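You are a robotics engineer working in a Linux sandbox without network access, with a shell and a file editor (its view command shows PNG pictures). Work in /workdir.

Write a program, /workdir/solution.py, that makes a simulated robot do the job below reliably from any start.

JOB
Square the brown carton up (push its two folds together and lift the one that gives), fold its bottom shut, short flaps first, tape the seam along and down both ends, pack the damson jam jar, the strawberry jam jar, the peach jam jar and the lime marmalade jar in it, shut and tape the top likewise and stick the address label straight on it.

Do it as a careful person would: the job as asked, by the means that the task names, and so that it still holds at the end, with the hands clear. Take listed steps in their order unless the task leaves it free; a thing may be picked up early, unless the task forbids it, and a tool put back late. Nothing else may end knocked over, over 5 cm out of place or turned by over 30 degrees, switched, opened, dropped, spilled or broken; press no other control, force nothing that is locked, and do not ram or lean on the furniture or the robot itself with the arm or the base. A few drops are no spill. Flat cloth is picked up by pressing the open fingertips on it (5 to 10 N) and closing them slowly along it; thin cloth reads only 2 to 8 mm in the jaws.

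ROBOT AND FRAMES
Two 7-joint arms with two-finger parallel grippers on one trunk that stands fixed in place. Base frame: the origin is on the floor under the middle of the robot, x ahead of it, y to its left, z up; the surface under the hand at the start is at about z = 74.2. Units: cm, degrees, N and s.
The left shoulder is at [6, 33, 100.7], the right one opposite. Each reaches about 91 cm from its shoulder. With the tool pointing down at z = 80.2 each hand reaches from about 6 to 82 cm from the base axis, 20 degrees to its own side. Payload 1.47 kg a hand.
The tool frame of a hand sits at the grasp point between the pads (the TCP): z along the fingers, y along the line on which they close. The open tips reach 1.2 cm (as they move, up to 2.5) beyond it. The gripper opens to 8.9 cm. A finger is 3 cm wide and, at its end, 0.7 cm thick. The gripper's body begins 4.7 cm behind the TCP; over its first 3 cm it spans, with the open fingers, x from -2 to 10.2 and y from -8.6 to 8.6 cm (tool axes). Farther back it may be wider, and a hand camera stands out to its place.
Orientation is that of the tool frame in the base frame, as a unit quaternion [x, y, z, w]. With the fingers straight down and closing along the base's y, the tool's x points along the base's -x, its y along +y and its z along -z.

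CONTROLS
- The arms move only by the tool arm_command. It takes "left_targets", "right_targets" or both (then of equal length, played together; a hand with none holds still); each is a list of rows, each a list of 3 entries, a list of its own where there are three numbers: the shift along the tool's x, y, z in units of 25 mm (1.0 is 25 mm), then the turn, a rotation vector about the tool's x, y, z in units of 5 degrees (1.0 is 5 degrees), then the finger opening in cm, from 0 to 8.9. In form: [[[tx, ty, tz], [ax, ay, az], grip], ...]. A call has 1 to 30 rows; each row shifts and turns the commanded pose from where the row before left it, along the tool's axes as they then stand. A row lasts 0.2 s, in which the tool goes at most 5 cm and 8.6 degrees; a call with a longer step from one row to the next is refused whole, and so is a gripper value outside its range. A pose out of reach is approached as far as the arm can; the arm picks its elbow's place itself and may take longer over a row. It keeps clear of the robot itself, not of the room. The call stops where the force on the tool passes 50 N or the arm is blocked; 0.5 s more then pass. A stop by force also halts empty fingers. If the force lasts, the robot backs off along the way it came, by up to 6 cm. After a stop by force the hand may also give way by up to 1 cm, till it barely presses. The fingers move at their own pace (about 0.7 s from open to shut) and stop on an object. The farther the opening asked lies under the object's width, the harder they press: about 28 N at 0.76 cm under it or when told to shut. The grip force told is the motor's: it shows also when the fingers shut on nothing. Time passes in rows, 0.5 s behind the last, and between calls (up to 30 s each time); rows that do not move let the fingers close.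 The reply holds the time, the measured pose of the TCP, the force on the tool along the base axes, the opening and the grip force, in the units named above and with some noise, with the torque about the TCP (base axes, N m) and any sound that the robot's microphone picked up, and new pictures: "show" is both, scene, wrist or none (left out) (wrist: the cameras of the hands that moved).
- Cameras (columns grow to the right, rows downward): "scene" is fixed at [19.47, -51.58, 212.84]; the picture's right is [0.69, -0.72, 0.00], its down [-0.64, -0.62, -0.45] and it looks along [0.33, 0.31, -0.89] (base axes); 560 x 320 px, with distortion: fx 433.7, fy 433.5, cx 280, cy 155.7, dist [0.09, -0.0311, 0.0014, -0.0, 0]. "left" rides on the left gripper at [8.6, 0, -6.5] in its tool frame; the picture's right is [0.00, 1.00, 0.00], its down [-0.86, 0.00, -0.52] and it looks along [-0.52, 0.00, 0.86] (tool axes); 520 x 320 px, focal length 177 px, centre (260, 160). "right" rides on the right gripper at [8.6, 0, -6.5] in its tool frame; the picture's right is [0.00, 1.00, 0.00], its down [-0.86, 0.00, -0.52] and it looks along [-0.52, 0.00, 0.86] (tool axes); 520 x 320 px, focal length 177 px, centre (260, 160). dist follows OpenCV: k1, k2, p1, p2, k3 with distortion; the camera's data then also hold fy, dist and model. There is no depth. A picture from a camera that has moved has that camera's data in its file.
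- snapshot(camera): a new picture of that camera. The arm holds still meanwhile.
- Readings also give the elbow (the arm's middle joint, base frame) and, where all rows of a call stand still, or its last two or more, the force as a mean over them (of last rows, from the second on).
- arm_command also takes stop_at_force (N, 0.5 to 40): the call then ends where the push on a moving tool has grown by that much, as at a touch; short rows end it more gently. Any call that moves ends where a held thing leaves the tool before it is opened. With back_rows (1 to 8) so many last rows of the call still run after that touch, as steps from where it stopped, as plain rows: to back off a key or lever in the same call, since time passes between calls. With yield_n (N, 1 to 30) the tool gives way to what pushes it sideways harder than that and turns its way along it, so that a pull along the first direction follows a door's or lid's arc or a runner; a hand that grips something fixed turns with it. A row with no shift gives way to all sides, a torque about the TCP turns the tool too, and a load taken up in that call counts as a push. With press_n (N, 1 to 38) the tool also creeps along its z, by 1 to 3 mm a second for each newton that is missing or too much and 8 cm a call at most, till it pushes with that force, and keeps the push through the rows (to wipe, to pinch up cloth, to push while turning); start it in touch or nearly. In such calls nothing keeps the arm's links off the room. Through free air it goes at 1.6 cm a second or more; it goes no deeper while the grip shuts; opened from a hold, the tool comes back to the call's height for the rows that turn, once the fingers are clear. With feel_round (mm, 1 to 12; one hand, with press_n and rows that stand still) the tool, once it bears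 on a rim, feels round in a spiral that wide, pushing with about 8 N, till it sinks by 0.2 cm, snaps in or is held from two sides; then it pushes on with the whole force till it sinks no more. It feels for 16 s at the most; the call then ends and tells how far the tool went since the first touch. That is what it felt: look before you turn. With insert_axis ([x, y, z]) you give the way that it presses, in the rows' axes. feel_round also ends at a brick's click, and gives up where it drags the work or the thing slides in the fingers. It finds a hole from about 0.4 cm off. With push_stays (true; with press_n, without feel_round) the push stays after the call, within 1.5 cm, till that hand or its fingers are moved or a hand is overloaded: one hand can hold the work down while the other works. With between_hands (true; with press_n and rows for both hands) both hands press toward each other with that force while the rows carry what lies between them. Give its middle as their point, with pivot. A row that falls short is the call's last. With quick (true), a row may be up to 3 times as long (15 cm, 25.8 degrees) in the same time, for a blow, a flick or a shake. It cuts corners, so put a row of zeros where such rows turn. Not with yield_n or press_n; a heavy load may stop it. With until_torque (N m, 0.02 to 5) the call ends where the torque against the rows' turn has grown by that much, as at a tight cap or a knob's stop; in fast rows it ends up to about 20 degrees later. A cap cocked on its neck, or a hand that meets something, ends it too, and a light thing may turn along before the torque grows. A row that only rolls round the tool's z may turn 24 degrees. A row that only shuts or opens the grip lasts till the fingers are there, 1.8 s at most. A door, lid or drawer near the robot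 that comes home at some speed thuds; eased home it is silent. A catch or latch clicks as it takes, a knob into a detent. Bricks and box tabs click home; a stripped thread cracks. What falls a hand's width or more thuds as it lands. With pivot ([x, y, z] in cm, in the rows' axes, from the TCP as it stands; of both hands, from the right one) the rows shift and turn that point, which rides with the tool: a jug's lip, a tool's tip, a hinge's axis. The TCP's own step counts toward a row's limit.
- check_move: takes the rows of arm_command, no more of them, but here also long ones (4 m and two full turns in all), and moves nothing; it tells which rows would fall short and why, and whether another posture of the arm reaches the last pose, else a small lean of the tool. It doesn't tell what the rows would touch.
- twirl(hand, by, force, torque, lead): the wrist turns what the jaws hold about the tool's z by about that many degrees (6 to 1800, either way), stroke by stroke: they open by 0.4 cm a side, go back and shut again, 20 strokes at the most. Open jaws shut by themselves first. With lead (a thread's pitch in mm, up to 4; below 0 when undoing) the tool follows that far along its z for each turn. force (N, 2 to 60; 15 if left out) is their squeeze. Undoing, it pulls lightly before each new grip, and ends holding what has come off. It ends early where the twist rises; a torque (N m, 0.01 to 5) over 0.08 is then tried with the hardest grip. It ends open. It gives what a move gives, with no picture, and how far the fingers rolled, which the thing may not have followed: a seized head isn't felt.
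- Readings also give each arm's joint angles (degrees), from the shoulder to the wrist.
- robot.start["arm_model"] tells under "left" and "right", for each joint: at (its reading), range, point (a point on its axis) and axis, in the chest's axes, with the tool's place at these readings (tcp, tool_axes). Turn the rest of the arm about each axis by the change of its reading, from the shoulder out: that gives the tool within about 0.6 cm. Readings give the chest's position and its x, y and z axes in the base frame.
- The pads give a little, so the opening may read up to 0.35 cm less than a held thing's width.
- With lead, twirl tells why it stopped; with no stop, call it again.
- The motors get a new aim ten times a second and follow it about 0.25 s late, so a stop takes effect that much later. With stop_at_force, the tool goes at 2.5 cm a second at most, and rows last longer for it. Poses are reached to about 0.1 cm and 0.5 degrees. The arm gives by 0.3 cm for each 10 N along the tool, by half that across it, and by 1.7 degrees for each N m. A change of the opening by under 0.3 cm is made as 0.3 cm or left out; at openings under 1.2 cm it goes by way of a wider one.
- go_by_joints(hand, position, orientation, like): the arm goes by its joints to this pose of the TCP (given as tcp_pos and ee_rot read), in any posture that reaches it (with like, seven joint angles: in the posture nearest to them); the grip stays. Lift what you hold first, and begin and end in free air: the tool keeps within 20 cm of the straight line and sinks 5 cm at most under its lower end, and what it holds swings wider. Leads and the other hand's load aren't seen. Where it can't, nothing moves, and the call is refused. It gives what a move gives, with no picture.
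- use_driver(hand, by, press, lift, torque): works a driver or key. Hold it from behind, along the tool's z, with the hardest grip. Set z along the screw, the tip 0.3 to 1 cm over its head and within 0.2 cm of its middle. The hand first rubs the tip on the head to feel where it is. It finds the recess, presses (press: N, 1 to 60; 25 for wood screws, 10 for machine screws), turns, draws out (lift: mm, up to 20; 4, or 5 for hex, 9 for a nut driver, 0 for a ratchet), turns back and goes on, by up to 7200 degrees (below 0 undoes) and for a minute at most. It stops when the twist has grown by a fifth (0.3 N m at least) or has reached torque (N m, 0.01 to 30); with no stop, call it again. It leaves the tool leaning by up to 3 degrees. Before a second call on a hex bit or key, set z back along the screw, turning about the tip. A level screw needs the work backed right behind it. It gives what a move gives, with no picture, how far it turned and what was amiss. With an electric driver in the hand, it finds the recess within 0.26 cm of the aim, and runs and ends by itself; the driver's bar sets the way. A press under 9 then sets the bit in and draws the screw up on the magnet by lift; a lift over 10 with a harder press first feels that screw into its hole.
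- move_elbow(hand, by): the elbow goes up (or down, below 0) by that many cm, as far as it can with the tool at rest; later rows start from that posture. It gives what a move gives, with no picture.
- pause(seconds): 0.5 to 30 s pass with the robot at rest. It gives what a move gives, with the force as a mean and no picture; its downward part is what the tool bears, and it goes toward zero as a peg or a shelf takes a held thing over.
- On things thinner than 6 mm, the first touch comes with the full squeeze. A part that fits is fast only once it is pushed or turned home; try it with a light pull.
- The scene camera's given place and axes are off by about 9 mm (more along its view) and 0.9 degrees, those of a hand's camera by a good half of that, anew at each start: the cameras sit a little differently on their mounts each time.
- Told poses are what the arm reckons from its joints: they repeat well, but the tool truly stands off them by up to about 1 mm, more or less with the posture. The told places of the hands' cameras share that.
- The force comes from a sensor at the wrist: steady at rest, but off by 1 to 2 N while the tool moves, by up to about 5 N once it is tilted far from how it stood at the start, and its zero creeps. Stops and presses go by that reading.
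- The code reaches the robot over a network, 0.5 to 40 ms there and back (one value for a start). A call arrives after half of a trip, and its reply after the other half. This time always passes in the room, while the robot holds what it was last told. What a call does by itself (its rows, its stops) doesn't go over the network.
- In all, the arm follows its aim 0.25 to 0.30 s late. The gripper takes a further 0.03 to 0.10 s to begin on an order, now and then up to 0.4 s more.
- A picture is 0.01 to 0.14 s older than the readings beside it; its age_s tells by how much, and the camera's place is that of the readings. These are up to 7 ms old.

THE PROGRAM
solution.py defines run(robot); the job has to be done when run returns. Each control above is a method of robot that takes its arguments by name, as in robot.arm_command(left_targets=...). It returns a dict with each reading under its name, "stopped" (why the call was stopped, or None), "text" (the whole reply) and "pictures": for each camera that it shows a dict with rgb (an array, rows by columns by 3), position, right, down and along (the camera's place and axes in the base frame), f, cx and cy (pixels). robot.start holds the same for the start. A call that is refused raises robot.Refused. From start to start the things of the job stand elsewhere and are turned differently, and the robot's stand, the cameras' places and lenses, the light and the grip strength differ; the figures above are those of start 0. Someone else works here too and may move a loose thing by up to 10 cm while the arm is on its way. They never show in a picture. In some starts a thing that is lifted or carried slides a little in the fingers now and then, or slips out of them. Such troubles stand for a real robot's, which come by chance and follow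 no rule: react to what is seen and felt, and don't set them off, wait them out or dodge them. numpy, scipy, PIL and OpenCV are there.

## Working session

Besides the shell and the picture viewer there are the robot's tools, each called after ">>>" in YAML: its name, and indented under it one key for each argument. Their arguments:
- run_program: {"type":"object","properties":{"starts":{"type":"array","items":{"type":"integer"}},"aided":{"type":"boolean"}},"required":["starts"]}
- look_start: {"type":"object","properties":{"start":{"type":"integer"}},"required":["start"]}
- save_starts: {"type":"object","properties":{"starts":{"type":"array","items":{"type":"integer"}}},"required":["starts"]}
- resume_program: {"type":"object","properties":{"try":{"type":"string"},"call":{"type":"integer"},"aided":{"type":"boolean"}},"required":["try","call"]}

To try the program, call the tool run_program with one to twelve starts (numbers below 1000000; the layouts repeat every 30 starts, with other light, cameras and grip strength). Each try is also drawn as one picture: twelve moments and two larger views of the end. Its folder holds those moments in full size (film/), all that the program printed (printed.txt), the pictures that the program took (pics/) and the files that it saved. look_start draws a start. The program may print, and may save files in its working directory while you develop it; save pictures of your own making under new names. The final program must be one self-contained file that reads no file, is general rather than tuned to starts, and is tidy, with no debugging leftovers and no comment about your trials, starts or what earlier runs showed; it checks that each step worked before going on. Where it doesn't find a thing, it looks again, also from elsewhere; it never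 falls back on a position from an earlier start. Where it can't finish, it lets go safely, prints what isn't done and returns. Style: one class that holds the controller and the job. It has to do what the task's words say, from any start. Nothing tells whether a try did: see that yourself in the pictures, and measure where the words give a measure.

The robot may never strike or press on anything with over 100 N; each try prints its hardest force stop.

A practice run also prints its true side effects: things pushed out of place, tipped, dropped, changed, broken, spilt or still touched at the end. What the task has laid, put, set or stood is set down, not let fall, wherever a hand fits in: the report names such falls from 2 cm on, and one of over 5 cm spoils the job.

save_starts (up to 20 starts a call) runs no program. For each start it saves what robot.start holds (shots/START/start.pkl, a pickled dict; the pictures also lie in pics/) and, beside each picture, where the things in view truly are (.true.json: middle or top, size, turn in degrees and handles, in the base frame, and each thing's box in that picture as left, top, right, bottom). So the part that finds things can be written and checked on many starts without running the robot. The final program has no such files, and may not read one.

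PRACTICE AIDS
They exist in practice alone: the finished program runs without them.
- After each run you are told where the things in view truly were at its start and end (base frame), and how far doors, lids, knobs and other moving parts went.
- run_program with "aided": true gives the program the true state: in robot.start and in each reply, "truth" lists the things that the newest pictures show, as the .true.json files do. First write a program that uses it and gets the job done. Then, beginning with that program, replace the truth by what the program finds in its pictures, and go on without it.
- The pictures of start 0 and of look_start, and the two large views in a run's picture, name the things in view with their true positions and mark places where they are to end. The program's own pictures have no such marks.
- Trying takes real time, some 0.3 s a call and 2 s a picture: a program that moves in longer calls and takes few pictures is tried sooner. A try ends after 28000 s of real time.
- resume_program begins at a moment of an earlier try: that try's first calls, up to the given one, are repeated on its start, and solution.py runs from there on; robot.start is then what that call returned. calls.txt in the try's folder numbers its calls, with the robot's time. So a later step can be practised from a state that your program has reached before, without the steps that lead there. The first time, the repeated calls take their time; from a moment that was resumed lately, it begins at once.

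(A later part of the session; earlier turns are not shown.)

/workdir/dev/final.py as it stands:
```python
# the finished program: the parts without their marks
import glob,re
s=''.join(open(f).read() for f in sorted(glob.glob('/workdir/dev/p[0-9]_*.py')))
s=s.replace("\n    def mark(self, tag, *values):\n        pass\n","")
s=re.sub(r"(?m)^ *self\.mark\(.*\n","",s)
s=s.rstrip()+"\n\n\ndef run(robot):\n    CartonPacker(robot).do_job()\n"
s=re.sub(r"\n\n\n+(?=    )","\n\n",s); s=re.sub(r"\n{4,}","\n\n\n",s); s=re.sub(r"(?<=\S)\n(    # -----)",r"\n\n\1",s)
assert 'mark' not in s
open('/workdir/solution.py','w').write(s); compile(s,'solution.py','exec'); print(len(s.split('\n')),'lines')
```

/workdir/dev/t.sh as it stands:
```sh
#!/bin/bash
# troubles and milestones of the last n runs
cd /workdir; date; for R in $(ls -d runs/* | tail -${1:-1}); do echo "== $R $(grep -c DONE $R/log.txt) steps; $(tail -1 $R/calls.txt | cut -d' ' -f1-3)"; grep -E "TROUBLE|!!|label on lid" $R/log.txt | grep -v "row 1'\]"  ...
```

>>> run_program:
  starts: [292,300,301,302,303,304,305,306,307,308,309,310]
  aided: true

```text
start 292: the program ran to its end; ended at 1220 s after 639 calls; force stops 0; side effects: none; picture: runs/096_start292/film.png
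truly, at the start (base frame, cm): damson jam jar middle [60.3, 21.1, 77.1], turned 140.0 degrees; brown carton inside top [67.1, -17.1, 81.5], turned -107.0 degrees; strawberry jam jar middle [60.4, 8.1, 77.1], turned -168.0 degrees; peach jam jar middle [70.6, 21.1, 77.1], turned -137.0 degrees; lime marmalade jar middle [68.1, 4.4, 77.1], turned 112.0 degrees; address label middle [81.0, 8.0, 81.5], turned -90.0 degrees; brown carton back bottom flap middle [59.1, -29.3, 75.3], turned to 0.0 degrees (shut 90.0, open 0.0); brown carton right bottom flap middle [58.6, -32.2, 74.6], turned to -0.0 degrees (shut 90.0, open 0.0); brown carton front bottom flap middle [63.1, -15.9, 74.4], turned to 0.0 degrees (shut 90.0, open 0.0); brown carton left bottom flap middle [64.4, -13.1, 75.0], turned to 0.0 degrees (shut 90.0, open 0.0); brown carton back wall middle [66.8, -31.6, 75.3], turned to 178.0 degrees (shut 90.0, open 0.0); brown carton left wall middle [71.8, -15.3, 75.0], turned to 2.0 degrees (shut 90.0, open 0.0); brown carton back top flap middle [74.6, -34.0, 75.3], turned to 0.0 degrees (shut 90.0, open 0.0)
truly, at the end (base frame, cm): brown carton middle [67.7, -14.4, 78.9], turned -41.0 degrees; address label middle [62.7, -19.6, 83.7], turned -132.0 degrees; brown carton back top flap middle [60.7, -22.6, 83.5], turned to 90.0 degrees (shut 90.0, open 0.0); brown carton back wall middle [58.4, -25.3, 78.9], turned to 91.2 degrees (shut 90.0, open 0.0); brown carton left top flap middle [58.1, -15.4, 83.1], turned to 89.7 degrees (shut 90.0, open 0.0); brown carton right top flap middle [67.9, -24.3, 83.1], turned to 89.7 degrees (shut 90.0, open 0.0); brown carton front top flap middle [65.3, -17.0, 83.5], turned to 90.0 degrees (shut 90.0, open 0.0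); brown carton left wall middle [55.4, -13.1, 78.9], turned to 88.8 degrees (shut 90.0, open 0.0)
truly, parts that move: brown carton back bottom flap turns from 90 (shut) to 0 (open) degrees: 0 at the start, 0 to 90.3 on the way, 90 at the end; brown carton right bottom flap turns from 90 (shut) to 0 (open) degrees: -0 at the start, -0 to 104.8 on the way, 89.7 at the end; brown carton front bottom flap turns from 90 (shut) to 0 (open) degrees: 0 at the start, -0.2 to 90.3 on the way, 90 at the end; brown carton left bottom flap turns from 90 (shut) to 0 (open) degrees: 0 at the start, 0 to 105.5 on the way, 89.7 at the end; brown carton back wall turns from 90 (shut) to 0 (open) degrees: 178 at the start, 45 to 178 on the way, 91.2 at the end; brown carton left wall turns from 90 (shut) to 0 (open) degrees: 2 at the start, 2 to 135 on the way, 88.8 at the end; brown carton back top flap turns from 90 (shut) to 0 (open) degrees: 0 at the start, -61.2 to 90.3 on the way, 90 at the end; brown carton left top flap turns from 90 (shut) to 0 (open) degrees: 0 at the start, -2.7 to 90 on the way, 89.7 at the end

start 300: the program ran to its end; ended at 1141 s after 623 calls; force stops 0; side effects: none; picture: runs/096_start300/film.png
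truly, at the start (base frame, cm): brown carton middle [60.0, -11.0, 74.4], turned -90.0 degrees; damson jam jar middle [53.1, 16.0, 77.1], turned -117.0 degrees; brown carton inside top [56.0, -11.0, 81.5], turned -90.0 degrees; strawberry jam jar middle [47.0, 5.7, 77.2], turned 133.0 degrees; peach jam jar middle [49.5, 25.4, 77.1], turned 138.0 degrees; lime marmalade jar middle [63.3, 19.9, 77.1], turned 174.0 degrees; address label middle [71.0, 13.0, 81.5], turned -90.0 degrees; label feeder middle [73.6, 13.0, 77.7], turned -90.0 degrees; brown carton left bottom flap middle [52.3, -8.0, 75.0], turned to 0.0 degrees (shut 90.0, open 0.0); brown carton front bottom flap middle [51.9, -11.0, 74.4], turned to 0.0 degrees (shut 90.0, open 0.0); brown carton back bottom flap middle [51.9, -25.0, 75.3], turned to 0.0 degrees (shut 90.0, open 0.0); brown carton left wall middle [60.0, -8.0, 75.0], turned to 2.0 degrees (shut 90.0, open 0.0); brown carton back wall middle [60.0, -25.0, 75.3], turned to 178.0 degrees (shut 90.0, open 0.0); brown carton left top flap middle [67.7, -8.0, 75.0], turned to 0.0 degrees (shut 90.0, open 0.0)
truly, at the end (base frame, cm): brown carton middle [64.4, -11.6, 78.9], turned -39.0 degrees; address label middle [59.7, -17.4, 83.7], turned -129.0 degrees; brown carton back top flap middle [57.8, -20.2, 83.5], turned to 90.0 degrees (shut 90.0, open 0.0); brown carton back wall middle [55.6, -23.0, 78.9], turned to 91.2 degrees (shut 90.0, open 0.0); brown carton right top flap middle [65.1, -21.5, 83.1], turned to 89.7 degrees (shut 90.0, open 0.0); brown carton left top flap middle [54.8, -13.1, 83.1], turned to 89.7 degrees (shut 90.0, open 0.0); brown carton front top flap middle [62.1, -14.4, 83.5], turned to 90.0 degrees (shut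 90.0, open 0.0); brown carton left wall middle [52.0, -10.9, 78.9], turned to 88.8 degrees (shut 90.0, open 0.0); red tape gun middle [64.2, -48.7, 76.9], turned 5.0 degrees
truly, parts that move: brown carton left bottom flap turns from 90 (shut) to 0 (open) degrees: 0 at the start, 0 to 102.7 on the way, 89.7 at the end; brown carton front bottom flap turns from 90 (shut) to 0 (open) degrees: 0 at the start, -0.2 to 90.3 on the way, 90 at the end; brown carton back bottom flap turns from 90 (shut) to 0 (open) degrees: 0 at the start, -1.6 to 90.3 on the way, 90 at the end; brown carton left wall turns from 90 (shut) to 0 (open) degrees: 2 at the start, 2 to 135 on the way, 88.8 at the end; brown carton back wall turns from 90 (shut) to 0 (open) degrees: 178 at the start, 45 to 178 on the way, 91.2 at the end; brown carton left top flap turns from 90 (shut) to 0 (open) degrees: 0 at the start, -2.7 to 90 on the way, 89.7 at the end; brown carton back top flap turns from 90 (shut) to 0 (open) degrees: 0 at the start, -60 to 90.3 on the way, 90 at the end; brown carton front top flap turns from 90 (shut) to 0 (open) degrees: 0 at the start, -62.3 to 90.3 on the way, 90 at the end

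start 301: the program ran to its end; ended at 1088 s after 581 calls; force stops 0; side effects: none; picture: runs/096_start301/film.png
truly, at the start (base frame, cm): brown carton middle [55.0, -16.0, 74.4], turned -90.0 degrees; damson jam jar middle [42.0, 15.0, 77.1], turned 100.0 degrees; brown carton inside top [51.0, -16.0, 81.5], turned -90.0 degrees; strawberry jam jar middle [50.8, 21.0, 77.1], turned 45.0 degrees; peach jam jar middle [43.5, 6.2, 77.1], turned -52.0 degrees; lime marmalade jar middle [57.2, 4.9, 77.1], turned -112.0 degrees; address label middle [66.0, 8.0, 81.5], turned -90.0 degrees; brown carton left bottom flap middle [47.3, -13.0, 75.0], turned to 0.0 degrees (shut 90.0, open 0.0); brown carton front bottom flap middle [46.9, -16.0, 74.4], turned to 0.0 degrees (shut 90.0, open 0.0); brown carton back bottom flap middle [46.9, -30.0, 75.3], turned to 0.0 degrees (shut 90.0, open 0.0); brown carton left wall middle [55.0, -13.0, 75.0], turned to 2.0 degrees (shut 90.0, open 0.0); brown carton back wall middle [55.0, -30.0, 75.3], turned to 178.0 degrees (shut 90.0, open 0.0); brown carton left top flap middle [62.7, -13.0, 75.0], turned to 0.0 degrees (shut 90.0, open 0.0); brown carton front top flap middle [63.1, -16.0, 74.4], turned to 0.0 degrees (shut 90.0, open 0.0); brown carton back top flap middle [63.1, -30.0, 75.3], turned to 0.0 degrees (shut 90.0, open 0.0)
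truly, at the end (base frame, cm): brown carton middle [64.0, -11.0, 78.9], turned -37.0 degrees; address label middle [59.6, -16.8, 83.7], turned -127.0 degrees; brown carton back top flap middle [57.7, -19.8, 83.5], turned to 90.0 degrees (shut 90.0, open 0.0); brown carton back wall middle [55.6, -22.6, 78.9], turned to 90.8 degrees (shut 90.0, open 0.0); brown carton left top flap middle [54.5, -12.8, 83.1], turned to 89.7 degrees (shut 90.0, open 0.0); brown carton front top flap middle [61.9, -13.8, 83.5], turned to 90.0 degrees (shut 90.0, open 0.0); brown carton right wall middle [68.0, -22.9, 78.9], turned to 89.2 degrees (shut 90.0, open 0.0); brown carton left wall middle [51.6, -10.7, 78.9], turned to 89.2 degrees (shut 90.0, open 0.0); red tape gun middle [58.8, -53.5, 76.9], turned 5.0 degrees
truly, parts that move: brown carton left bottom flap turns from 90 (shut) to 0 (open) degrees: 0 at the start, 0 to 102 on the way, 89.7 at the end; brown carton front bottom flap turns from 90 (shut) to 0 (open) degrees: 0 at the start, -0.1 to 90.3 on the way, 90 at the end; brown carton back bottom flap turns from 90 (shut) to 0 (open) degrees: 0 at the start, 0 to 90.3 on the way, 90 at the end; brown carton left wall turns from 90 (shut) to 0 (open) degrees: 2 at the start, 2 to 135 on the way, 89.2 at the end; brown carton back wall turns from 90 (shut) to 0 (open) degrees: 178 at the start, 45 to 178 on the way, 90.8 at the end; brown carton left top flap turns from 90 (shut) to 0 (open) degrees: 0 at the start, -2.7 to 90 on the way, 89.7 at the end; brown carton front top flap turns from 90 (shut) to 0 (open) degrees: 0 at the start, -63.1 to 90.3 on the way, 90 at the end; brown carton back top flap turns from 90 (shut) to 0 (open) degrees: 0 at the start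, -60.7 to 90.3 on the way, 90 at the end

start 302: the program ran to its end; ended at 1115 s after 605 calls; force stops 0; side effects: none; picture: runs/096_start302/film.png
truly, at the start (base frame, cm): damson jam jar middle [56.5, 10.7, 77.1], turned 14.0 degrees; brown carton inside top [64.8, -12.7, 81.5], turned -97.0 degrees; strawberry jam jar middle [57.6, 2.0, 77.1], turned -173.0 degrees; peach jam jar middle [63.5, 21.4, 77.1], turned 78.0 degrees; lime marmalade jar middle [64.8, 1.8, 77.1], turned 9.0 degrees; address label middle [76.0, 8.0, 81.5], turned -90.0 degrees; brown carton back bottom flap middle [59.1, -26.2, 75.3], turned to 0.0 degrees (shut 90.0, open 0.0); brown carton front bottom flap middle [60.7, -12.3, 74.4], turned to 0.0 degrees (shut 90.0, open 0.0); brown carton left bottom flap middle [61.4, -9.3, 75.0], turned to 0.0 degrees (shut 90.0, open 0.0); brown carton back wall middle [67.1, -27.1, 75.3], turned to 178.0 degrees (shut 90.0, open 0.0); brown carton left wall middle [69.1, -10.2, 75.0], turned to 2.0 degrees (shut 90.0, open 0.0)
truly, at the end (base frame, cm): brown carton middle [65.1, -13.7, 78.9], turned -40.0 degrees; address label middle [60.3, -19.1, 83.7], turned -129.0 degrees; brown carton back top flap middle [58.4, -22.2, 83.5], turned to 90.0 degrees (shut 90.0, open 0.0); brown carton back wall middle [56.1, -24.9, 78.9], turned to 91.6 degrees (shut 90.0, open 0.0); brown carton left top flap middle [55.6, -15.0, 83.1], turned to 89.7 degrees (shut 90.0, open 0.0); brown carton right top flap middle [65.6, -23.6, 83.1], turned to 89.7 degrees (shut 90.0, open 0.0); brown carton front top flap middle [62.8, -16.4, 83.5], turned to 90.0 degrees (shut 90.0, open 0.0); brown carton left wall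 middle [52.8, -12.8, 78.9], turned to 88.4 degrees (shut 90.0, open 0.0)
truly, parts that move: brown carton back bottom flap turns from 90 (shut) to 0 (open) degrees: 0 at the start, 0 to 90.4 on the way, 90 at the end; brown carton front bottom flap turns from 90 (shut) to 0 (open) degrees: 0 at the start, 0 to 90.3 on the way, 90 at the end; brown carton left bottom flap turns from 90 (shut) to 0 (open) degrees: 0 at the start, 0 to 101.1 on the way, 89.7 at the end; brown carton back wall turns from 90 (shut) to 0 (open) degrees: 178 at the start, 45 to 178 on the way, 91.6 at the end; brown carton left wall turns from 90 (shut) to 0 (open) degrees: 2 at the start, 2 to 135 on the way, 88.4 at the end; brown carton back top flap turns from 90 (shut) to 0 (open) degrees: 0 at the start, -61.3 to 90.3 on the way, 90 at the end; brown carton left top flap turns from 90 (shut) to 0 (open) degrees: 0 at the start, -2.7 to 90 on the way, 89.7 at the end; brown carton front top flap turns from 90 (shut) to 0 (open) degrees: 0 at the start, -63 to 90.4 on the way, 90 at the end

start 303: the program ran to its end; ended at 1089 s after 578 calls; force stops 0; side effects: none; picture: runs/096_start303/film.png
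truly, at the start (base frame, cm): brown carton middle [65.1, -14.5, 74.4], turned -72.0 degrees; damson jam jar middle [44.9, 10.2, 77.1], turned -85.0 degrees; brown carton inside top [61.3, -15.7, 81.5], turned -72.0 degrees; strawberry jam jar middle [56.1, 5.8, 77.1], turned 152.0 degrees; peach jam jar middle [57.3, 18.6, 77.1], turned 33.0 degrees; lime marmalade jar middle [47.4, 21.1, 77.1], turned 178.0 degrees; address label middle [68.4, 7.0, 81.5], turned -92.0 degrees; brown carton left bottom flap middle [56.8, -14.0, 75.0], turned to 0.0 degrees (shut 90.0, open 0.0); brown carton front bottom flap middle [57.4, -17.0, 74.4], turned to 0.0 degrees (shut 90.0, open 0.0); brown carton left wall middle [64.2, -11.7, 75.0], turned to 2.0 degrees (shut 90.0, open 0.0); brown carton back bottom flap middle [61.6, -30.3, 75.3], turned to 0.0 degrees (shut 90.0, open 0.0); brown carton back wall middle [69.3, -27.9, 75.3], turned to 178.0 degrees (shut 90.0, open 0.0); brown carton left top flap middle [71.6, -9.3, 75.0], turned to 0.0 degrees (shut 90.0, open 0.0); brown carton front top flap middle [72.9, -12.1, 74.4], turned to 0.0 degrees (shut 90.0, open 0.0)
truly, at the end (base frame, cm): brown carton middle [65.4, -14.1, 78.9], turned -39.0 degrees; address label middle [60.6, -19.8, 83.7], turned -129.0 degrees; brown carton back top flap middle [58.7, -22.6, 83.5], turned to 89.9 degrees (shut 90.0, open 0.0); brown carton back wall middle [56.5, -25.4, 78.9], turned to 90.7 degrees (shut 90.0, open 0.0); brown carton left top flap middle [55.8, -15.6, 83.1], turned to 89.7 degrees (shut 90.0, open 0.0); brown carton right top flap middle [66.1, -24.0, 83.1], turned to 89.7 degrees (shut 90.0, open 0.0); brown carton front top flap middle [63.1,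 -16.9, 83.5], turned to 90.0 degrees (shut 90.0, open 0.0); brown carton left wall middle [53.0, -13.4, 78.9], turned to 89.3 degrees (shut 90.0, open 0.0)
truly, parts that move: brown carton left bottom flap turns from 90 (shut) to 0 (open) degrees: 0 at the start, 0 to 101.7 on the way, 89.7 at the end; brown carton front bottom flap turns from 90 (shut) to 0 (open) degrees: 0 at the start, 0 to 90.3 on the way, 90 at the end; brown carton left wall turns from 90 (shut) to 0 (open) degrees: 2 at the start, 2 to 135 on the way, 89.3 at the end; brown carton back bottom flap turns from 90 (shut) to 0 (open) degrees: 0 at the start, 0 to 90.4 on the way, 90 at the end; brown carton back wall turns from 90 (shut) to 0 (open) degrees: 178 at the start, 45 to 178 on the way, 90.7 at the end; brown carton left top flap turns from 90 (shut) to 0 (open) degrees: 0 at the start, -2.2 to 90 on the way, 89.7 at the end; brown carton front top flap turns from 90 (shut) to 0 (open) degrees: 0 at the start, -62.7 to 90.3 on the way, 90 at the end; brown carton back top flap turns from 90 (shut) to 0 (open) degrees: 0 at the start, -60.7 to 90.3 on the way, 89.9 at the end

start 304: the program ran to its end; ended at 1117 s after 593 calls; force stops 0; side effects: none; picture: runs/096_start304/film.png
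truly, at the start (base frame, cm): brown carton middle [65.1, -14.0, 74.4], turned -75.0 degrees; damson jam jar middle [53.7, 23.4, 77.1], turned 154.0 degrees; brown carton inside top [61.3, -15.1, 81.5], turned -75.0 degrees; strawberry jam jar middle [52.5, 13.9, 77.1], turned -89.0 degrees; peach jam jar middle [61.1, 10.5, 77.1], turned 37.0 degrees; lime marmalade jar middle [66.8, 24.0, 77.1], turned 21.0 degrees; address label middle [71.0, 13.0, 81.5], turned -90.0 degrees; brown carton left bottom flap middle [56.8, -13.1, 75.0], turned to 0.0 degrees (shut 90.0, open 0.0); brown carton front bottom flap middle [57.2, -16.1, 74.4], turned to 0.0 degrees (shut 90.0, open 0.0); brown carton back bottom flap middle [60.9, -29.6, 75.3], turned to 0.0 degrees (shut 90.0, open 0.0); brown carton left wall middle [64.3, -11.1, 75.0], turned to 2.0 degrees (shut 90.0, open 0.0); label feeder middle [73.6, 13.0, 77.7], turned -90.0 degrees; brown carton back wall middle [68.7, -27.5, 75.3], turned to 178.0 degrees (shut 90.0, open 0.0); brown carton left top flap middle [71.8, -9.1, 75.0], turned to 0.0 degrees (shut 90.0, open 0.0); brown carton front top flap middle [72.9, -11.9, 74.4], turned to 0.0 degrees (shut 90.0, open 0.0)
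truly, at the end (base frame, cm): brown carton middle [65.0, -12.3, 78.9], turned -39.0 degrees; address label middle [60.3, -17.9, 83.7], turned -129.0 degrees; brown carton back top flap middle [58.5, -20.9, 83.5], turned to 90.0 degrees (shut 90.0, open 0.0); brown carton back wall middle [56.2, -23.7, 78.9], turned to 91.4 degrees (shut 90.0, open 0.0); brown carton right top flap middle [65.7, -22.2, 83.1], turned to 89.7 degrees (shut 90.0, open 0.0); brown carton left top flap middle [55.5, -13.8, 83.1], turned to 89.7 degrees (shut 90.0, open 0.0); brown carton front top flap middle [62.8, -15.1, 83.5], turned to 90.0 degrees (shut 90.0, open 0.0); brown carton left wall middle [52.7, -11.6, 78.9], turned to 88.6 degrees (shut 90.0, open 0.0); red tape gun middle [64.1, -51.0, 76.9], turned 5.0 degrees
truly, parts that move: brown carton left bottom flap turns from 90 (shut) to 0 (open) degrees: 0 at the start, 0 to 100 on the way, 89.7 at the end; brown carton front bottom flap turns from 90 (shut) to 0 (open) degrees: 0 at the start, -0.1 to 90.3 on the way, 90 at the end; brown carton back bottom flap turns from 90 (shut) to 0 (open) degrees: 0 at the start, -1.7 to 90.3 on the way, 90 at the end; brown carton left wall turns from 90 (shut) to 0 (open) degrees: 2 at the start, 2 to 135 on the way, 88.6 at the end; brown carton back wall turns from 90 (shut) to 0 (open) degrees: 178 at the start, 45 to 178 on the way, 91.4 at the end; brown carton left top flap turns from 90 (shut) to 0 (open) degrees: 0 at the start, -2.6 to 90 on the way, 89.7 at the end; brown carton front top flap turns from 90 (shut) to 0 (open) degrees: 0 at the start, -62.7 to 90.3 on the way, 90 at the end; brown carton back top flap turns from 90 (shut) to 0 (open) degrees: 0 at the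 start, -60.6 to 90.3 on the way, 90 at the end

start 305: the program ran to its end; ended at 1071 s after 572 calls; force stops 0; side effects: none; picture: runs/096_start305/film.png
truly, at the start (base frame, cm): brown carton middle [53.8, -22.1, 74.4], turned -109.0 degrees; damson jam jar middle [48.6, 3.6, 77.1], turned 7.0 degrees; brown carton inside top [50.1, -20.8, 81.5], turned -109.0 degrees; strawberry jam jar middle [41.1, -1.0, 77.1], turned 173.0 degrees; peach jam jar middle [56.1, 2.2, 77.1], turned 96.0 degrees; lime marmalade jar middle [47.7, 16.9, 77.1], turned 26.0 degrees; address label middle [66.0, 3.0, 81.5], turned -90.0 degrees; brown carton back bottom flap middle [41.6, -32.7, 75.3], turned to 0.0 degrees (shut 90.0, open 0.0); brown carton back wall middle [49.3, -35.4, 75.3], turned to 178.0 degrees (shut 90.0, open 0.0); brown carton front bottom flap middle [46.2, -19.5, 74.4], turned to 0.0 degrees (shut 90.0, open 0.0); brown carton left bottom flap middle [47.5, -16.8, 75.0], turned to 0.0 degrees (shut 90.0, open 0.0); brown carton left wall middle [54.8, -19.3, 75.0], turned to 2.0 degrees (shut 90.0, open 0.0); brown carton back top flap middle [56.9, -38.0, 75.3], turned to 0.0 degrees (shut 90.0, open 0.0); brown carton front top flap middle [61.5, -24.8, 74.4], turned to 0.0 degrees (shut 90.0, open 0.0); brown carton left top flap middle [62.2, -21.8, 75.0], turned to 0.0 degrees (shut 90.0, open 0.0); label feeder middle [68.6, 3.0, 77.7], turned -90.0 degrees
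truly, at the end (base frame, cm): brown carton middle [64.0, -16.2, 78.9], turned -42.0 degrees; address label middle [59.0, -21.6, 83.7], turned -132.0 degrees; brown carton back top flap middle [57.0, -24.5, 83.5], turned to 90.0 degrees (shut 90.0, open 0.0); brown carton right top flap middle [64.1, -26.2, 83.1], turned to 89.7 degrees (shut 90.0, open 0.0); brown carton left top flap middle [54.4, -17.2, 83.1], turned to 89.7 degrees (shut 90.0, open 0.0); brown carton back wall middle [54.6, -27.1, 78.9], turned to 91.5 degrees (shut 90.0, open 0.0); brown carton front top flap middle [61.6, -18.9, 83.5], turned to 90.0 degrees (shut 90.0, open 0.0); brown carton left wall middle [51.7, -14.8, 78.9], turned to 88.5 degrees (shut 90.0, open 0.0)
truly, parts that move: brown carton back bottom flap turns from 90 (shut) to 0 (open) degrees: 0 at the start, -1.2 to 90.3 on the way, 90 at the end; brown carton back wall turns from 90 (shut) to 0 (open) degrees: 178 at the start, 45 to 178 on the way, 91.5 at the end; brown carton front bottom flap turns from 90 (shut) to 0 (open) degrees: 0 at the start, -0.1 to 90.3 on the way, 90 at the end; brown carton left bottom flap turns from 90 (shut) to 0 (open) degrees: 0 at the start, 0 to 101 on the way, 89.7 at the end; brown carton left wall turns from 90 (shut) to 0 (open) degrees: 2 at the start, 2 to 135 on the way, 88.5 at the end; brown carton back top flap turns from 90 (shut) to 0 (open) degrees: 0 at the start, -60.9 to 90.3 on the way, 90 at the end; brown carton front top flap turns from 90 (shut) to 0 (open) degrees: 0 at the start, -62.9 to 90.3 on the way, 90 at the end; brown carton left top flap turns from 90 (shut) to 0 (open) degrees: 0 at the start, -2.4 to 91.1 on the way, 89.7 at the end

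start 306: the program ran to its end; ended at 1232 s after 681 calls; force stops 0; side effects: none; picture: runs/096_start306/film.png
truly, at the start (base frame, cm): brown carton middle [60.0, -6.0, 74.4], turned -90.0 degrees; damson jam jar middle [49.4, 29.7, 77.1], turned -132.0 degrees; brown carton inside top [56.0, -6.0, 81.5], turned -90.0 degrees; strawberry jam jar middle [58.9, 31.1, 77.1], turned -117.0 degrees; peach jam jar middle [49.3, 10.7, 77.2], turned 39.0 degrees; lime marmalade jar middle [59.0, 13.5, 77.1], turned -90.0 degrees; address label middle [71.0, 18.0, 81.5], turned -90.0 degrees; brown carton left bottom flap middle [52.3, -3.0, 75.0], turned to 0.0 degrees (shut 90.0, open 0.0); brown carton front bottom flap middle [51.9, -6.0, 74.4], turned to 0.0 degrees (shut 90.0, open 0.0); brown carton left wall middle [60.0, -3.0, 75.0], turned to 2.0 degrees (shut 90.0, open 0.0); brown carton back bottom flap middle [51.9, -20.0, 75.3], turned to 0.0 degrees (shut 90.0, open 0.0); brown carton back wall middle [60.0, -20.0, 75.3], turned to 178.0 degrees (shut 90.0, open 0.0); brown carton left top flap middle [67.7, -3.0, 75.0], turned to 0.0 degrees (shut 90.0, open 0.0); brown carton front top flap middle [68.1, -6.0, 74.4], turned to 0.0 degrees (shut 90.0, open 0.0); brown carton back top flap middle [68.1, -20.0, 75.3], turned to 0.0 degrees (shut 90.0, open 0.0); label feeder middle [73.6, 18.0, 77.7], turned -90.0 degrees
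truly, at the end (base frame, cm): brown carton middle [64.8, -10.9, 78.9], turned -38.0 degrees; address label middle [60.4, -16.5, 83.7], turned -126.0 degrees; brown carton back top flap middle [58.3, -19.5, 83.5], turned to 90.0 degrees (shut 90.0, open 0.0); brown carton back wall middle [56.1, -22.4, 78.9], turned to 90.9 degrees (shut 90.0, open 0.0); brown carton right top flap middle [65.7, -20.7, 83.1], turned to 89.7 degrees (shut 90.0, open 0.0); brown carton left top flap middle [55.2, -12.5, 83.1], turned to 89.7 degrees (shut 90.0, open 0.0); brown carton front top flap middle [62.6, -13.7, 83.5], turned to 90.0 degrees (shut 90.0, open 0.0); red tape gun middle [63.8, -43.3, 76.9], turned 4.0 degrees; brown carton left wall middle [52.4, -10.4, 78.9], turned to 89.1 degrees (shut 90.0, open 0.0)
truly, parts that move: brown carton left bottom flap turns from 90 (shut) to 0 (open) degrees: 0 at the start, 0 to 101.9 on the way, 89.7 at the end; brown carton front bottom flap turns from 90 (shut) to 0 (open) degrees: 0 at the start, 0 to 90.3 on the way, 90 at the end; brown carton left wall turns from 90 (shut) to 0 (open) degrees: 2 at the start, 2 to 134.8 on the way, 89.1 at the end; brown carton back bottom flap turns from 90 (shut) to 0 (open) degrees: 0 at the start, -0.2 to 90.3 on the way, 90 at the end; brown carton back wall turns from 90 (shut) to 0 (open) degrees: 178 at the start, 45.2 to 178 on the way, 90.9 at the end; brown carton left top flap turns from 90 (shut) to 0 (open) degrees: 0 at the start, -3.3 to 90 on the way, 89.7 at the end; brown carton front top flap turns from 90 (shut) to 0 (open) degrees: 0 at the start, -62.7 to 90.3 on the way, 90 at the end; brown carton back top flap turns from 90 (shut) to 0 (open) degrees: 0 at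 the start, -61.7 to 90.3 on the way, 90 at the end

start 307: the program ran to its end; ended at 1115 s after 597 calls; force stops 0; side effects: none; picture: runs/096_start307/film.png
truly, at the start (base frame, cm): damson jam jar middle [64.0, 18.1, 77.1], turned -179.0 degrees; brown carton inside top [66.9, -14.3, 81.5], turned -107.0 degrees; strawberry jam jar middle [57.2, 6.8, 77.1], turned 48.0 degrees; peach jam jar middle [67.0, 11.0, 77.1], turned 84.0 degrees; lime marmalade jar middle [67.4, 3.1, 77.1], turned 130.0 degrees; address label middle [76.0, 8.0, 81.5], turned -90.0 degrees; brown carton back bottom flap middle [58.8, -26.4, 75.3], turned to 0.0 degrees (shut 90.0, open 0.0); brown carton front bottom flap middle [62.9, -13.1, 74.4], turned to 0.0 degrees (shut 90.0, open 0.0); brown carton left bottom flap middle [64.2, -10.3, 75.0], turned to 0.0 degrees (shut 90.0, open 0.0)
truly, at the end (base frame, cm): brown carton middle [65.4, -15.1, 78.9], turned -41.0 degrees; address label middle [60.6, -20.9, 83.7], turned -131.0 degrees; brown carton back top flap middle [58.6, -23.4, 83.5], turned to 90.0 degrees (shut 90.0, open 0.0); brown carton back wall middle [56.2, -26.1, 78.9], turned to 91.3 degrees (shut 90.0, open 0.0); brown carton left top flap middle [55.9, -16.2, 83.1], turned to 89.7 degrees (shut 90.0, open 0.0); brown carton right top flap middle [65.8, -25.0, 83.1], turned to 89.7 degrees (shut 90.0, open 0.0); brown carton front top flap middle [63.1, -17.8, 83.5], turned to 90.0 degrees (shut 90.0, open 0.0); brown carton left wall middle [53.1, -13.9, 78.9], turned to 88.7 degrees (shut 90.0, open 0.0)
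truly, parts that move: brown carton back bottom flap turns from 90 (shut) to 0 (open) degrees: 0 at the start, -0.7 to 90.3 on the way, 90 at the end; brown carton front bottom flap turns from 90 (shut) to 0 (open) degrees: 0 at the start, -0.1 to 90.3 on the way, 90 at the end; brown carton left bottom flap turns from 90 (shut) to 0 (open) degrees: 0 at the start, 0 to 103.1 on the way, 89.7 at the end; brown carton back wall turns from 90 (shut) to 0 (open) degrees: 178 at the start, 45 to 178 on the way, 91.3 at the end; brown carton left wall turns from 90 (shut) to 0 (open) degrees: 2 at the start, 2 to 135 on the way, 88.7 at the end; brown carton back top flap turns from 90 (shut) to 0 (open) degrees: 0 at the start, -59.8 to 90.3 on the way, 90 at the end; brown carton left top flap turns from 90 (shut) to 0 (open) degrees: 0 at the start, -4 to 90 on the way, 89.7 at the end; brown carton front top flap turns from 90 (shut) to 0 (open) degrees: 0 at the start, -62.7 to 90.4 on the way, 90 at the end

start 308: the program ran to its end; ended at 1131 s after 603 calls; force stops 0; side effects: none; picture: runs/096_start308/film.png
truly, at the start (base frame, cm): brown carton middle [59.7, -20.6, 74.4], turned -71.0 degrees; damson jam jar middle [48.3, 15.8, 77.1], turned 20.0 degrees; brown carton inside top [55.9, -21.9, 81.5], turned -71.0 degrees; strawberry jam jar middle [52.7, 3.6, 77.1], turned 143.0 degrees; peach jam jar middle [73.2, 13.3, 77.1], turned -105.0 degrees; lime marmalade jar middle [58.5, 16.5, 77.1], turned 144.0 degrees; address label middle [69.2, 2.4, 81.5], turned -89.0 degrees; brown carton left bottom flap middle [51.4, -20.3, 75.0], turned to 0.0 degrees (shut 90.0, open 0.0); brown carton front bottom flap middle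 [52.0, -23.2, 74.4], turned to 0.0 degrees (shut 90.0, open 0.0); brown carton left wall middle [58.7, -17.7, 75.0], turned to 2.0 degrees (shut 90.0, open 0.0); label feeder middle [71.8, 2.5, 77.7], turned -89.0 degrees; brown carton left top flap middle [66.0, -15.2, 75.0], turned to 0.0 degrees (shut 90.0, open 0.0)
truly, at the end (base frame, cm): brown carton middle [66.8, -15.1, 78.9], turned -41.0 degrees; address label middle [62.1, -20.5, 83.7], turned -131.0 degrees; brown carton back top flap middle [59.8, -23.3, 83.5], turned to 90.0 degrees (shut 90.0, open 0.0); brown carton back wall middle [57.4, -26.0, 78.9], turned to 90.5 degrees (shut 90.0, open 0.0); brown carton left top flap middle [57.1, -16.2, 83.1], turned to 89.7 degrees (shut 90.0, open 0.0); brown carton right top flap middle [67.1, -24.9, 83.1], turned to 89.7 degrees (shut 90.0, open 0.0); brown carton front top flap middle [64.4, -17.8, 83.5], turned to 90.0 degrees (shut 90.0, open 0.0); brown carton left wall middle [54.4, -13.9, 78.9], turned to 89.5 degrees (shut 90.0, open 0.0); brown carton right wall middle [69.8, -27.2, 78.9], turned to 89.5 degrees (shut 90.0, open 0.0)
truly, parts that move: brown carton left bottom flap turns from 90 (shut) to 0 (open) degrees: 0 at the start, 0 to 99.9 on the way, 89.7 at the end; brown carton front bottom flap turns from 90 (shut) to 0 (open) degrees: 0 at the start, -0.5 to 90.3 on the way, 90 at the end; brown carton left wall turns from 90 (shut) to 0 (open) degrees: 2 at the start, 2 to 135 on the way, 89.5 at the end; brown carton left top flap turns from 90 (shut) to 0 (open) degrees: 0 at the start, -2.6 to 90 on the way, 89.7 at the end; brown carton back bottom flap turns from 90 (shut) to 0 (open) degrees: 0 at the start, -0.3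 to 90.3 on the way, 90 at the end; brown carton back wall turns from 90 (shut) to 0 (open) degrees: 178 at the start, 45 to 178 on the way, 90.5 at the end; brown carton front top flap turns from 90 (shut) to 0 (open) degrees: 0 at the start, -62.4 to 90.3 on the way, 90 at the end; brown carton back top flap turns from 90 (shut) to 0 (open) degrees: 0 at the start, -59.5 to 90.3 on the way, 90 at the end

start 309: the program ran to its end; ended at 1045 s after 554 calls; force stops 0; side effects: none; picture: runs/096_start309/film.png
truly, at the start (base frame, cm): brown carton middle [65.7, -24.8, 74.4], turned -92.0 degrees; damson jam jar middle [48.5, 8.6, 77.1], turned -107.0 degrees; brown carton inside top [61.7, -24.7, 81.5], turned -92.0 degrees; strawberry jam jar middle [53.1, -3.3, 77.1], turned 172.0 degrees; peach jam jar middle [57.6, 11.0, 77.1], turned 164.0 degrees; lime marmalade jar middle [62.4, 0.1, 77.1], turned -134.0 degrees; address label middle [71.0, -2.0, 81.5], turned -90.0 degrees; brown carton left bottom flap middle [58.0, -21.6, 75.0], turned to 0.0 degrees (shut 90.0, open 0.0); brown carton front bottom flap middle [57.6, -24.6, 74.4], turned to 0.0 degrees (shut 90.0, open 0.0); brown carton back bottom flap middle [57.1, -38.6, 75.3], turned to 0.0 degrees (shut 90.0, open 0.0); brown carton left wall middle [65.8, -21.8, 75.0], turned to 2.0 degrees (shut 90.0, open 0.0)
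truly, at the end (base frame, cm): brown carton middle [65.6, -20.6, 78.9], turned -47.0 degrees; address label middle [60.0, -25.5, 83.7], turned -137.0 degrees; brown carton back top flap middle [57.8, -28.1, 83.5], turned to 90.0 degrees (shut 90.0, open 0.0); brown carton left top flap middle [55.9, -20.7, 83.1], turned to 89.7 degrees (shut 90.0, open 0.0); brown carton right top flap middle [64.9, -30.4, 83.1], turned to 89.7 degrees (shut 90.0, open 0.0); brown carton back wall middle [55.2, -30.5, 78.9], turned to 90.8 degrees (shut 90.0, open 0.0); brown carton front top flap middle [63.0, -23.0, 83.5], turned to 90.0 degrees (shut 90.0, open 0.0); brown carton left wall middle [53.4, -18.1, 78.9], turned to 89.2 degrees (shut 90.0, open 0.0); brown carton right wall middle [67.3, -33.0, 78.9], turned to 89.2 degrees (shut 90.0, open 0.0)
truly, parts that move: brown carton left bottom flap turns from 90 (shut) to 0 (open) degrees: 0 at the start, 0 to 103.5 on the way, 89.7 at the end; brown carton front bottom flap turns from 90 (shut) to 0 (open) degrees: 0 at the start, 0 to 90.3 on the way, 90 at the end; brown carton back bottom flap turns from 90 (shut) to 0 (open) degrees: 0 at the start, 0 to 90.3 on the way, 90 at the end; brown carton left wall turns from 90 (shut) to 0 (open) degrees: 2 at the start, 2 to 135 on the way, 89.2 at the end; brown carton back wall turns from 90 (shut) to 0 (open) degrees: 178 at the start, 45 to 178 on the way, 90.8 at the end; brown carton left top flap turns from 90 (shut) to 0 (open) degrees: 0 at the start, -2.4 to 90 on the way, 89.7 at the end; brown carton front top flap turns from 90 (shut) to 0 (open) degrees: 0 at the start, -63 to 90.3 on the way, 90 at the end; brown carton back top flap turns from 90 (shut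) to 0 (open) degrees: 0 at the start, -61.3 to 90.3 on the way, 90 at the end

start 310: the program ran to its end; ended at 1170 s after 623 calls; force stops 0; side effects: none; picture: runs/096_start310/film.png
truly, at the start (base frame, cm): damson jam jar middle [54.2, 20.0, 77.1], turned -176.0 degrees; brown carton inside top [62.5, -4.3, 81.5], turned -79.0 degrees; strawberry jam jar middle [63.7, 22.5, 77.1], turned 74.0 degrees; peach jam jar middle [63.7, 14.3, 77.1], turned -64.0 degrees; lime marmalade jar middle [71.6, 29.2, 77.1], turned -92.0 degrees; address label middle [74.9, 17.6, 81.5], turned -87.0 degrees; brown carton back bottom flap middle [61.0, -18.8, 75.3], turned to 0.0 degrees (shut 90.0, open 0.0); brown carton front bottom flap middle [58.4, -5.1, 74.4], turned to 0.0 degrees (shut 90.0, open 0.0); brown carton left bottom flap middle [58.3, -2.0, 75.0], turned to 0.0 degrees (shut 90.0, open 0.0); brown carton back wall middle [69.0, -17.3, 75.3], turned to 178.0 degrees (shut 90.0, open 0.0); brown carton left wall middle [65.9, -0.6, 75.0], turned to 2.0 degrees (shut 90.0, open 0.0); brown carton back top flap middle [77.0, -15.8, 75.3], turned to 0.0 degrees (shut 90.0, open 0.0); brown carton left top flap middle [73.5, 0.8, 75.0], turned to 0.0 degrees (shut 90.0, open 0.0); brown carton front top flap middle [74.4, -2.1, 74.4], turned to 0.0 degrees (shut 90.0, open 0.0)
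truly, at the end (base frame, cm): brown carton middle [65.2, -11.4, 78.9], turned -37.0 degrees; address label middle [60.4, -17.1, 83.7], turned -127.0 degrees; brown carton back top flap middle [58.7, -20.0, 83.5], turned to 90.0 degrees (shut 90.0, open 0.0); brown carton back wall middle [56.6, -22.9, 78.9], turned to 90.8 degrees (shut 90.0, open 0.0); brown carton left top flap middle [55.6, -13.1, 83.1], turned to 89.7 degrees (shut 90.0, open 0.0); brown carton right top flap middle [66.1, -21.2, 83.1], turned to 89.7 degrees (shut 90.0, open 0.0); brown carton front top flap middle [63.0, -14.2, 83.5], turned to 90.0 degrees (shut 90.0, open 0.0); brown carton left wall middle [52.8, -10.9, 78.9], turned to 89.2 degrees (shut 90.0, open 0.0)
truly, parts that move: brown carton back bottom flap turns from 90 (shut) to 0 (open) degrees: 0 at the start, -1.5 to 90.3 on the way, 90 at the end; brown carton front bottom flap turns from 90 (shut) to 0 (open) degrees: 0 at the start, -0.5 to 90.3 on the way, 90 at the end; brown carton left bottom flap turns from 90 (shut) to 0 (open) degrees: 0 at the start, 0 to 101.8 on the way, 89.7 at the end; brown carton back wall turns from 90 (shut) to 0 (open) degrees: 178 at the start, 45 to 178 on the way, 90.8 at the end; brown carton left wall turns from 90 (shut) to 0 (open) degrees: 2 at the start, 2 to 135 on the way, 89.2 at the end; brown carton back top flap turns from 90 (shut) to 0 (open) degrees: 0 at the start, -61.1 to 90.3 on the way, 90 at the end; brown carton left top flap turns from 90 (shut) to 0 (open) degrees: 0 at the start, -3.9 to 90 on the way, 89.7 at the end; brown carton front top flap turns from 90 (shut) to 0 (open) degrees: 0 at the start, -62.6 to 90.3 on the way, 90 at the end
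```

```bash
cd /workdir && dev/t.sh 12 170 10
```

```text
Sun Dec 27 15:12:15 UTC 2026
== runs/096_start292 13 steps; 636 1220.2 s
393 TROUBLE the fingers missed the lime marmalade jar
  !! 550 go_by_joints the robot refused a move (it found no way there; nothing moved)
634 label on lid [-0.35 -0.01] 1.02
  (+2 alike)
== runs/096_start300 13 steps; 620 1140.5 s
  !! 193 stopped in row 26 (right hand): the held thing left the tool [] [[-8, -29, 2, 119, 1, 90, -6], [-21, 2, 1, 111, 6, 55, -17]]
193 TROUBLE the tape gun slipped out of the fingers
319 TROUBLE the fingers came down on the damson jam jar
  !! 539 go_by_joints the robot refused a move (it found no way there; nothing moved)
618 label on lid [-0.09 -0.29] -0.3
  (+2 alike)
== runs/096_start301 13 steps; 581 1087.9 s
  !! 340 stopped in row 4 (right hand): the held thing left the tool [] [[-7, -29, 0, 118, 0, 90, -7], [5, 25, 45, 107, -21, 56, 14]]
340 TROUBLE the peach jam jar slipped out of the fingers
576 label on lid [-0.15 -0.11] -0.88
== runs/096_start302 13 steps; 605 1115.5 s
  !! 156  ['left hand : row 14 (row 14: the arm is stretched; short by 1.3 cm and 0.0 degrees)'] [[15, 78, 77, 24, 145, -47, -151], [-9, -12, 16, 123, 42, 30, 100]]
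600 label on lid [-0.3  -0.04] 0.59
== runs/096_start303 13 steps; 578 1088.8 s
573 label on lid [-0.26 -0.22] 0.48
== runs/096_start304 13 steps; 593 1117.2 s
588 label on lid [-0.27 -0.1 ] -0.74
== runs/096_start305 13 steps; 569 1071.4 s
  !! 485 go_by_joints the robot refused a move (it found no way there; nothing moved)
567 label on lid [-0.22 -0.11] -0.84
  (+2 alike)
== runs/096_start306 13 steps; 678 1232.3 s
  !! 32 stopped in row 2 (right hand): the held thing left the tool [] [[-8, -29, 2, 119, 0, 90, -6], [1, 23, 17, 111, -9, 46, 24]]
132 TROUBLE the tape gun slipped out of the fingers
  !! 402 stopped in row 4 (right hand): the held thing left the tool [] [[-6, -27, -6, 117, -3, 89, -11], [20, 38, 33, 84, -22, 64, 12]]
402 TROUBLE the peach jam jar slipped out of the fingers
  !! 437 stopped in row 4 (left hand): the held thing left the tool [] [[4, 13, 15, 123, -7, 23, 5], [-5, -13, 0, 102, 0, 90, -4]]
437 TROUBLE the lime marmalade jar slipped out of the fingers
  !! 596 go_by_joints the robot refused a move (it found no way there; nothing moved)
676 label on lid [-0.11  0.  ] 0.64
  (+3 alike)
== runs/096_start307 13 steps; 597 1115.1 s
592 label on lid [ 0.07 -0.3 ] -0.6
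== runs/096_start308 13 steps; 600 1130.7 s
  !! 516 go_by_joints the robot refused a move (it found no way there; nothing moved)
598 label on lid [-0.02  0.  ] -0.24
  (+2 alike)
== runs/096_start309 13 steps; 554 1045.2 s
549 label on lid [-0.26 -0.27] 0.62
== runs/096_start310 13 steps; 620 1170.0 s
  !! 31 stopped in row 2 (right hand): the held thing left the tool [] [[-7, -29, 1, 119, 0, 90, -6], [3, 26, 14, 107, -8, 47, 22]]
  !! 156 stopped in row 3 (left hand): the held thing left the tool [] [[31, 24, 24, 99, 109, -17, -104], [2, -10, 10, 122, 42, 27, 101]]
  !! 531 go_by_joints the robot refused a move (it found no way there; nothing moved)
618 label on lid [-0.36 -0.23] -0.24
  (+2 alike)
```

```bash
cd /workdir && python3 dev/final.py && cp solution.py dev/final_097.py && wc -l solution.py && grep -n '.\{121,\}' solution.py; grep -n "mark\|truth\|open(\|pickle\|Dev" solution.py; python3 -m pyflakes solution.py 2>&1 | head; diff dev/final_094.py solution.py; tail -25 solution.py
```

```text
1729 lines
1728 solution.py
python3.13: No module named pyflakes
236,239c236,240
< def whitening(pixels):
<     """The factors for red, green and blue that make most of some pixels grey, but for the darkest and brightest."""
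<     pixels = pixels[(pixels.min(-1) > 0.1) & (pixels.max(-1) < 0.95)]
<     return np.float32(np.median(pixels.mean(1, keepdims=True) / pixels, axis=0))
---
> def whitening(rgb, grey):
>     """The factors for red, green and blue that make most of the pixels `grey` grey, and brighten dark pictures."""
>     pixels = rgb[grey & (rgb.min(-1) > 0.1) & (rgb.max(-1) < 0.95)]
>     tint = np.median(pixels.mean(1, keepdims=True) / pixels, axis=0)
>     return np.float32(tint / tint.mean() * max(1, 0.8 / np.percentile(rgb.max(-1), 90)))
243c244
<     """Hue and saturation as under white light, and brightness. An overexposed channel counts as the strongest."""
---
>     """Hue, saturation and brightness as under good white light. An overexposed channel counts as the strongest."""
246c247
<     return np.dstack([hsv[..., :2], rgb.max(-1)])
---
>     return np.dstack([hsv[..., :2], rgb.max(-1) * white.mean()])
577c578
<         self.white = {hand: whitening(self.robot.start['pictures'][hand]['rgb'] / 255) for hand in HANDS}
---
>         self.white = {hand: whitening(self.robot.start['pictures'][hand]['rgb'] / 255, True) for hand in HANDS}
607,608c608,610
<             self.white[hand] = whitening(np.vstack([view['rgb'][self.bare_table(view)]
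<                                                     for view in views if view['hand'] == hand]))
---
>             own = [view for view in views if view['hand'] == hand]
>             self.white[hand] = whitening(np.array([view['rgb'] for view in own]),
>                                          np.array([self.bare_table(view) for view in own]))
            self.rise(hand, 99)
            self.move(**{hand: [self.raised(hand, self.taken_at[:2], 99), moved(self.taken_at[:2], 4.5 * Z)]})
            self.set_jar_down(hand, self.taken_at, -Z)
        if self.label_in_hand:
            self.rise('left', 99)
            self.move(left=[self.on_feeder(*place) for place in ((4, 14, 0), (0, 0.7, 0), (0, 0.7, 3), (5, 1, 3))])
            self.label_in_hand = False

    def do_job(self):
        steps = self.steps()
        try:
            while steps:
                self.attempt(*steps[0][1:])
                steps.pop(0)
        except Trouble as trouble:
            print(f'Stopped because {trouble}. Not done: {", ".join(step[0] for step in steps)}.')
        for step in (self.put_down, lambda: self.withdraw(['left']), lambda: self.withdraw(['right'])):
            try:
                self.attempt(step, tries=2)
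            except Trouble as trouble:
                print(f'The hands may not be clear, because {trouble}.')


def run(robot):
    CartonPacker(robot).do_job()
```

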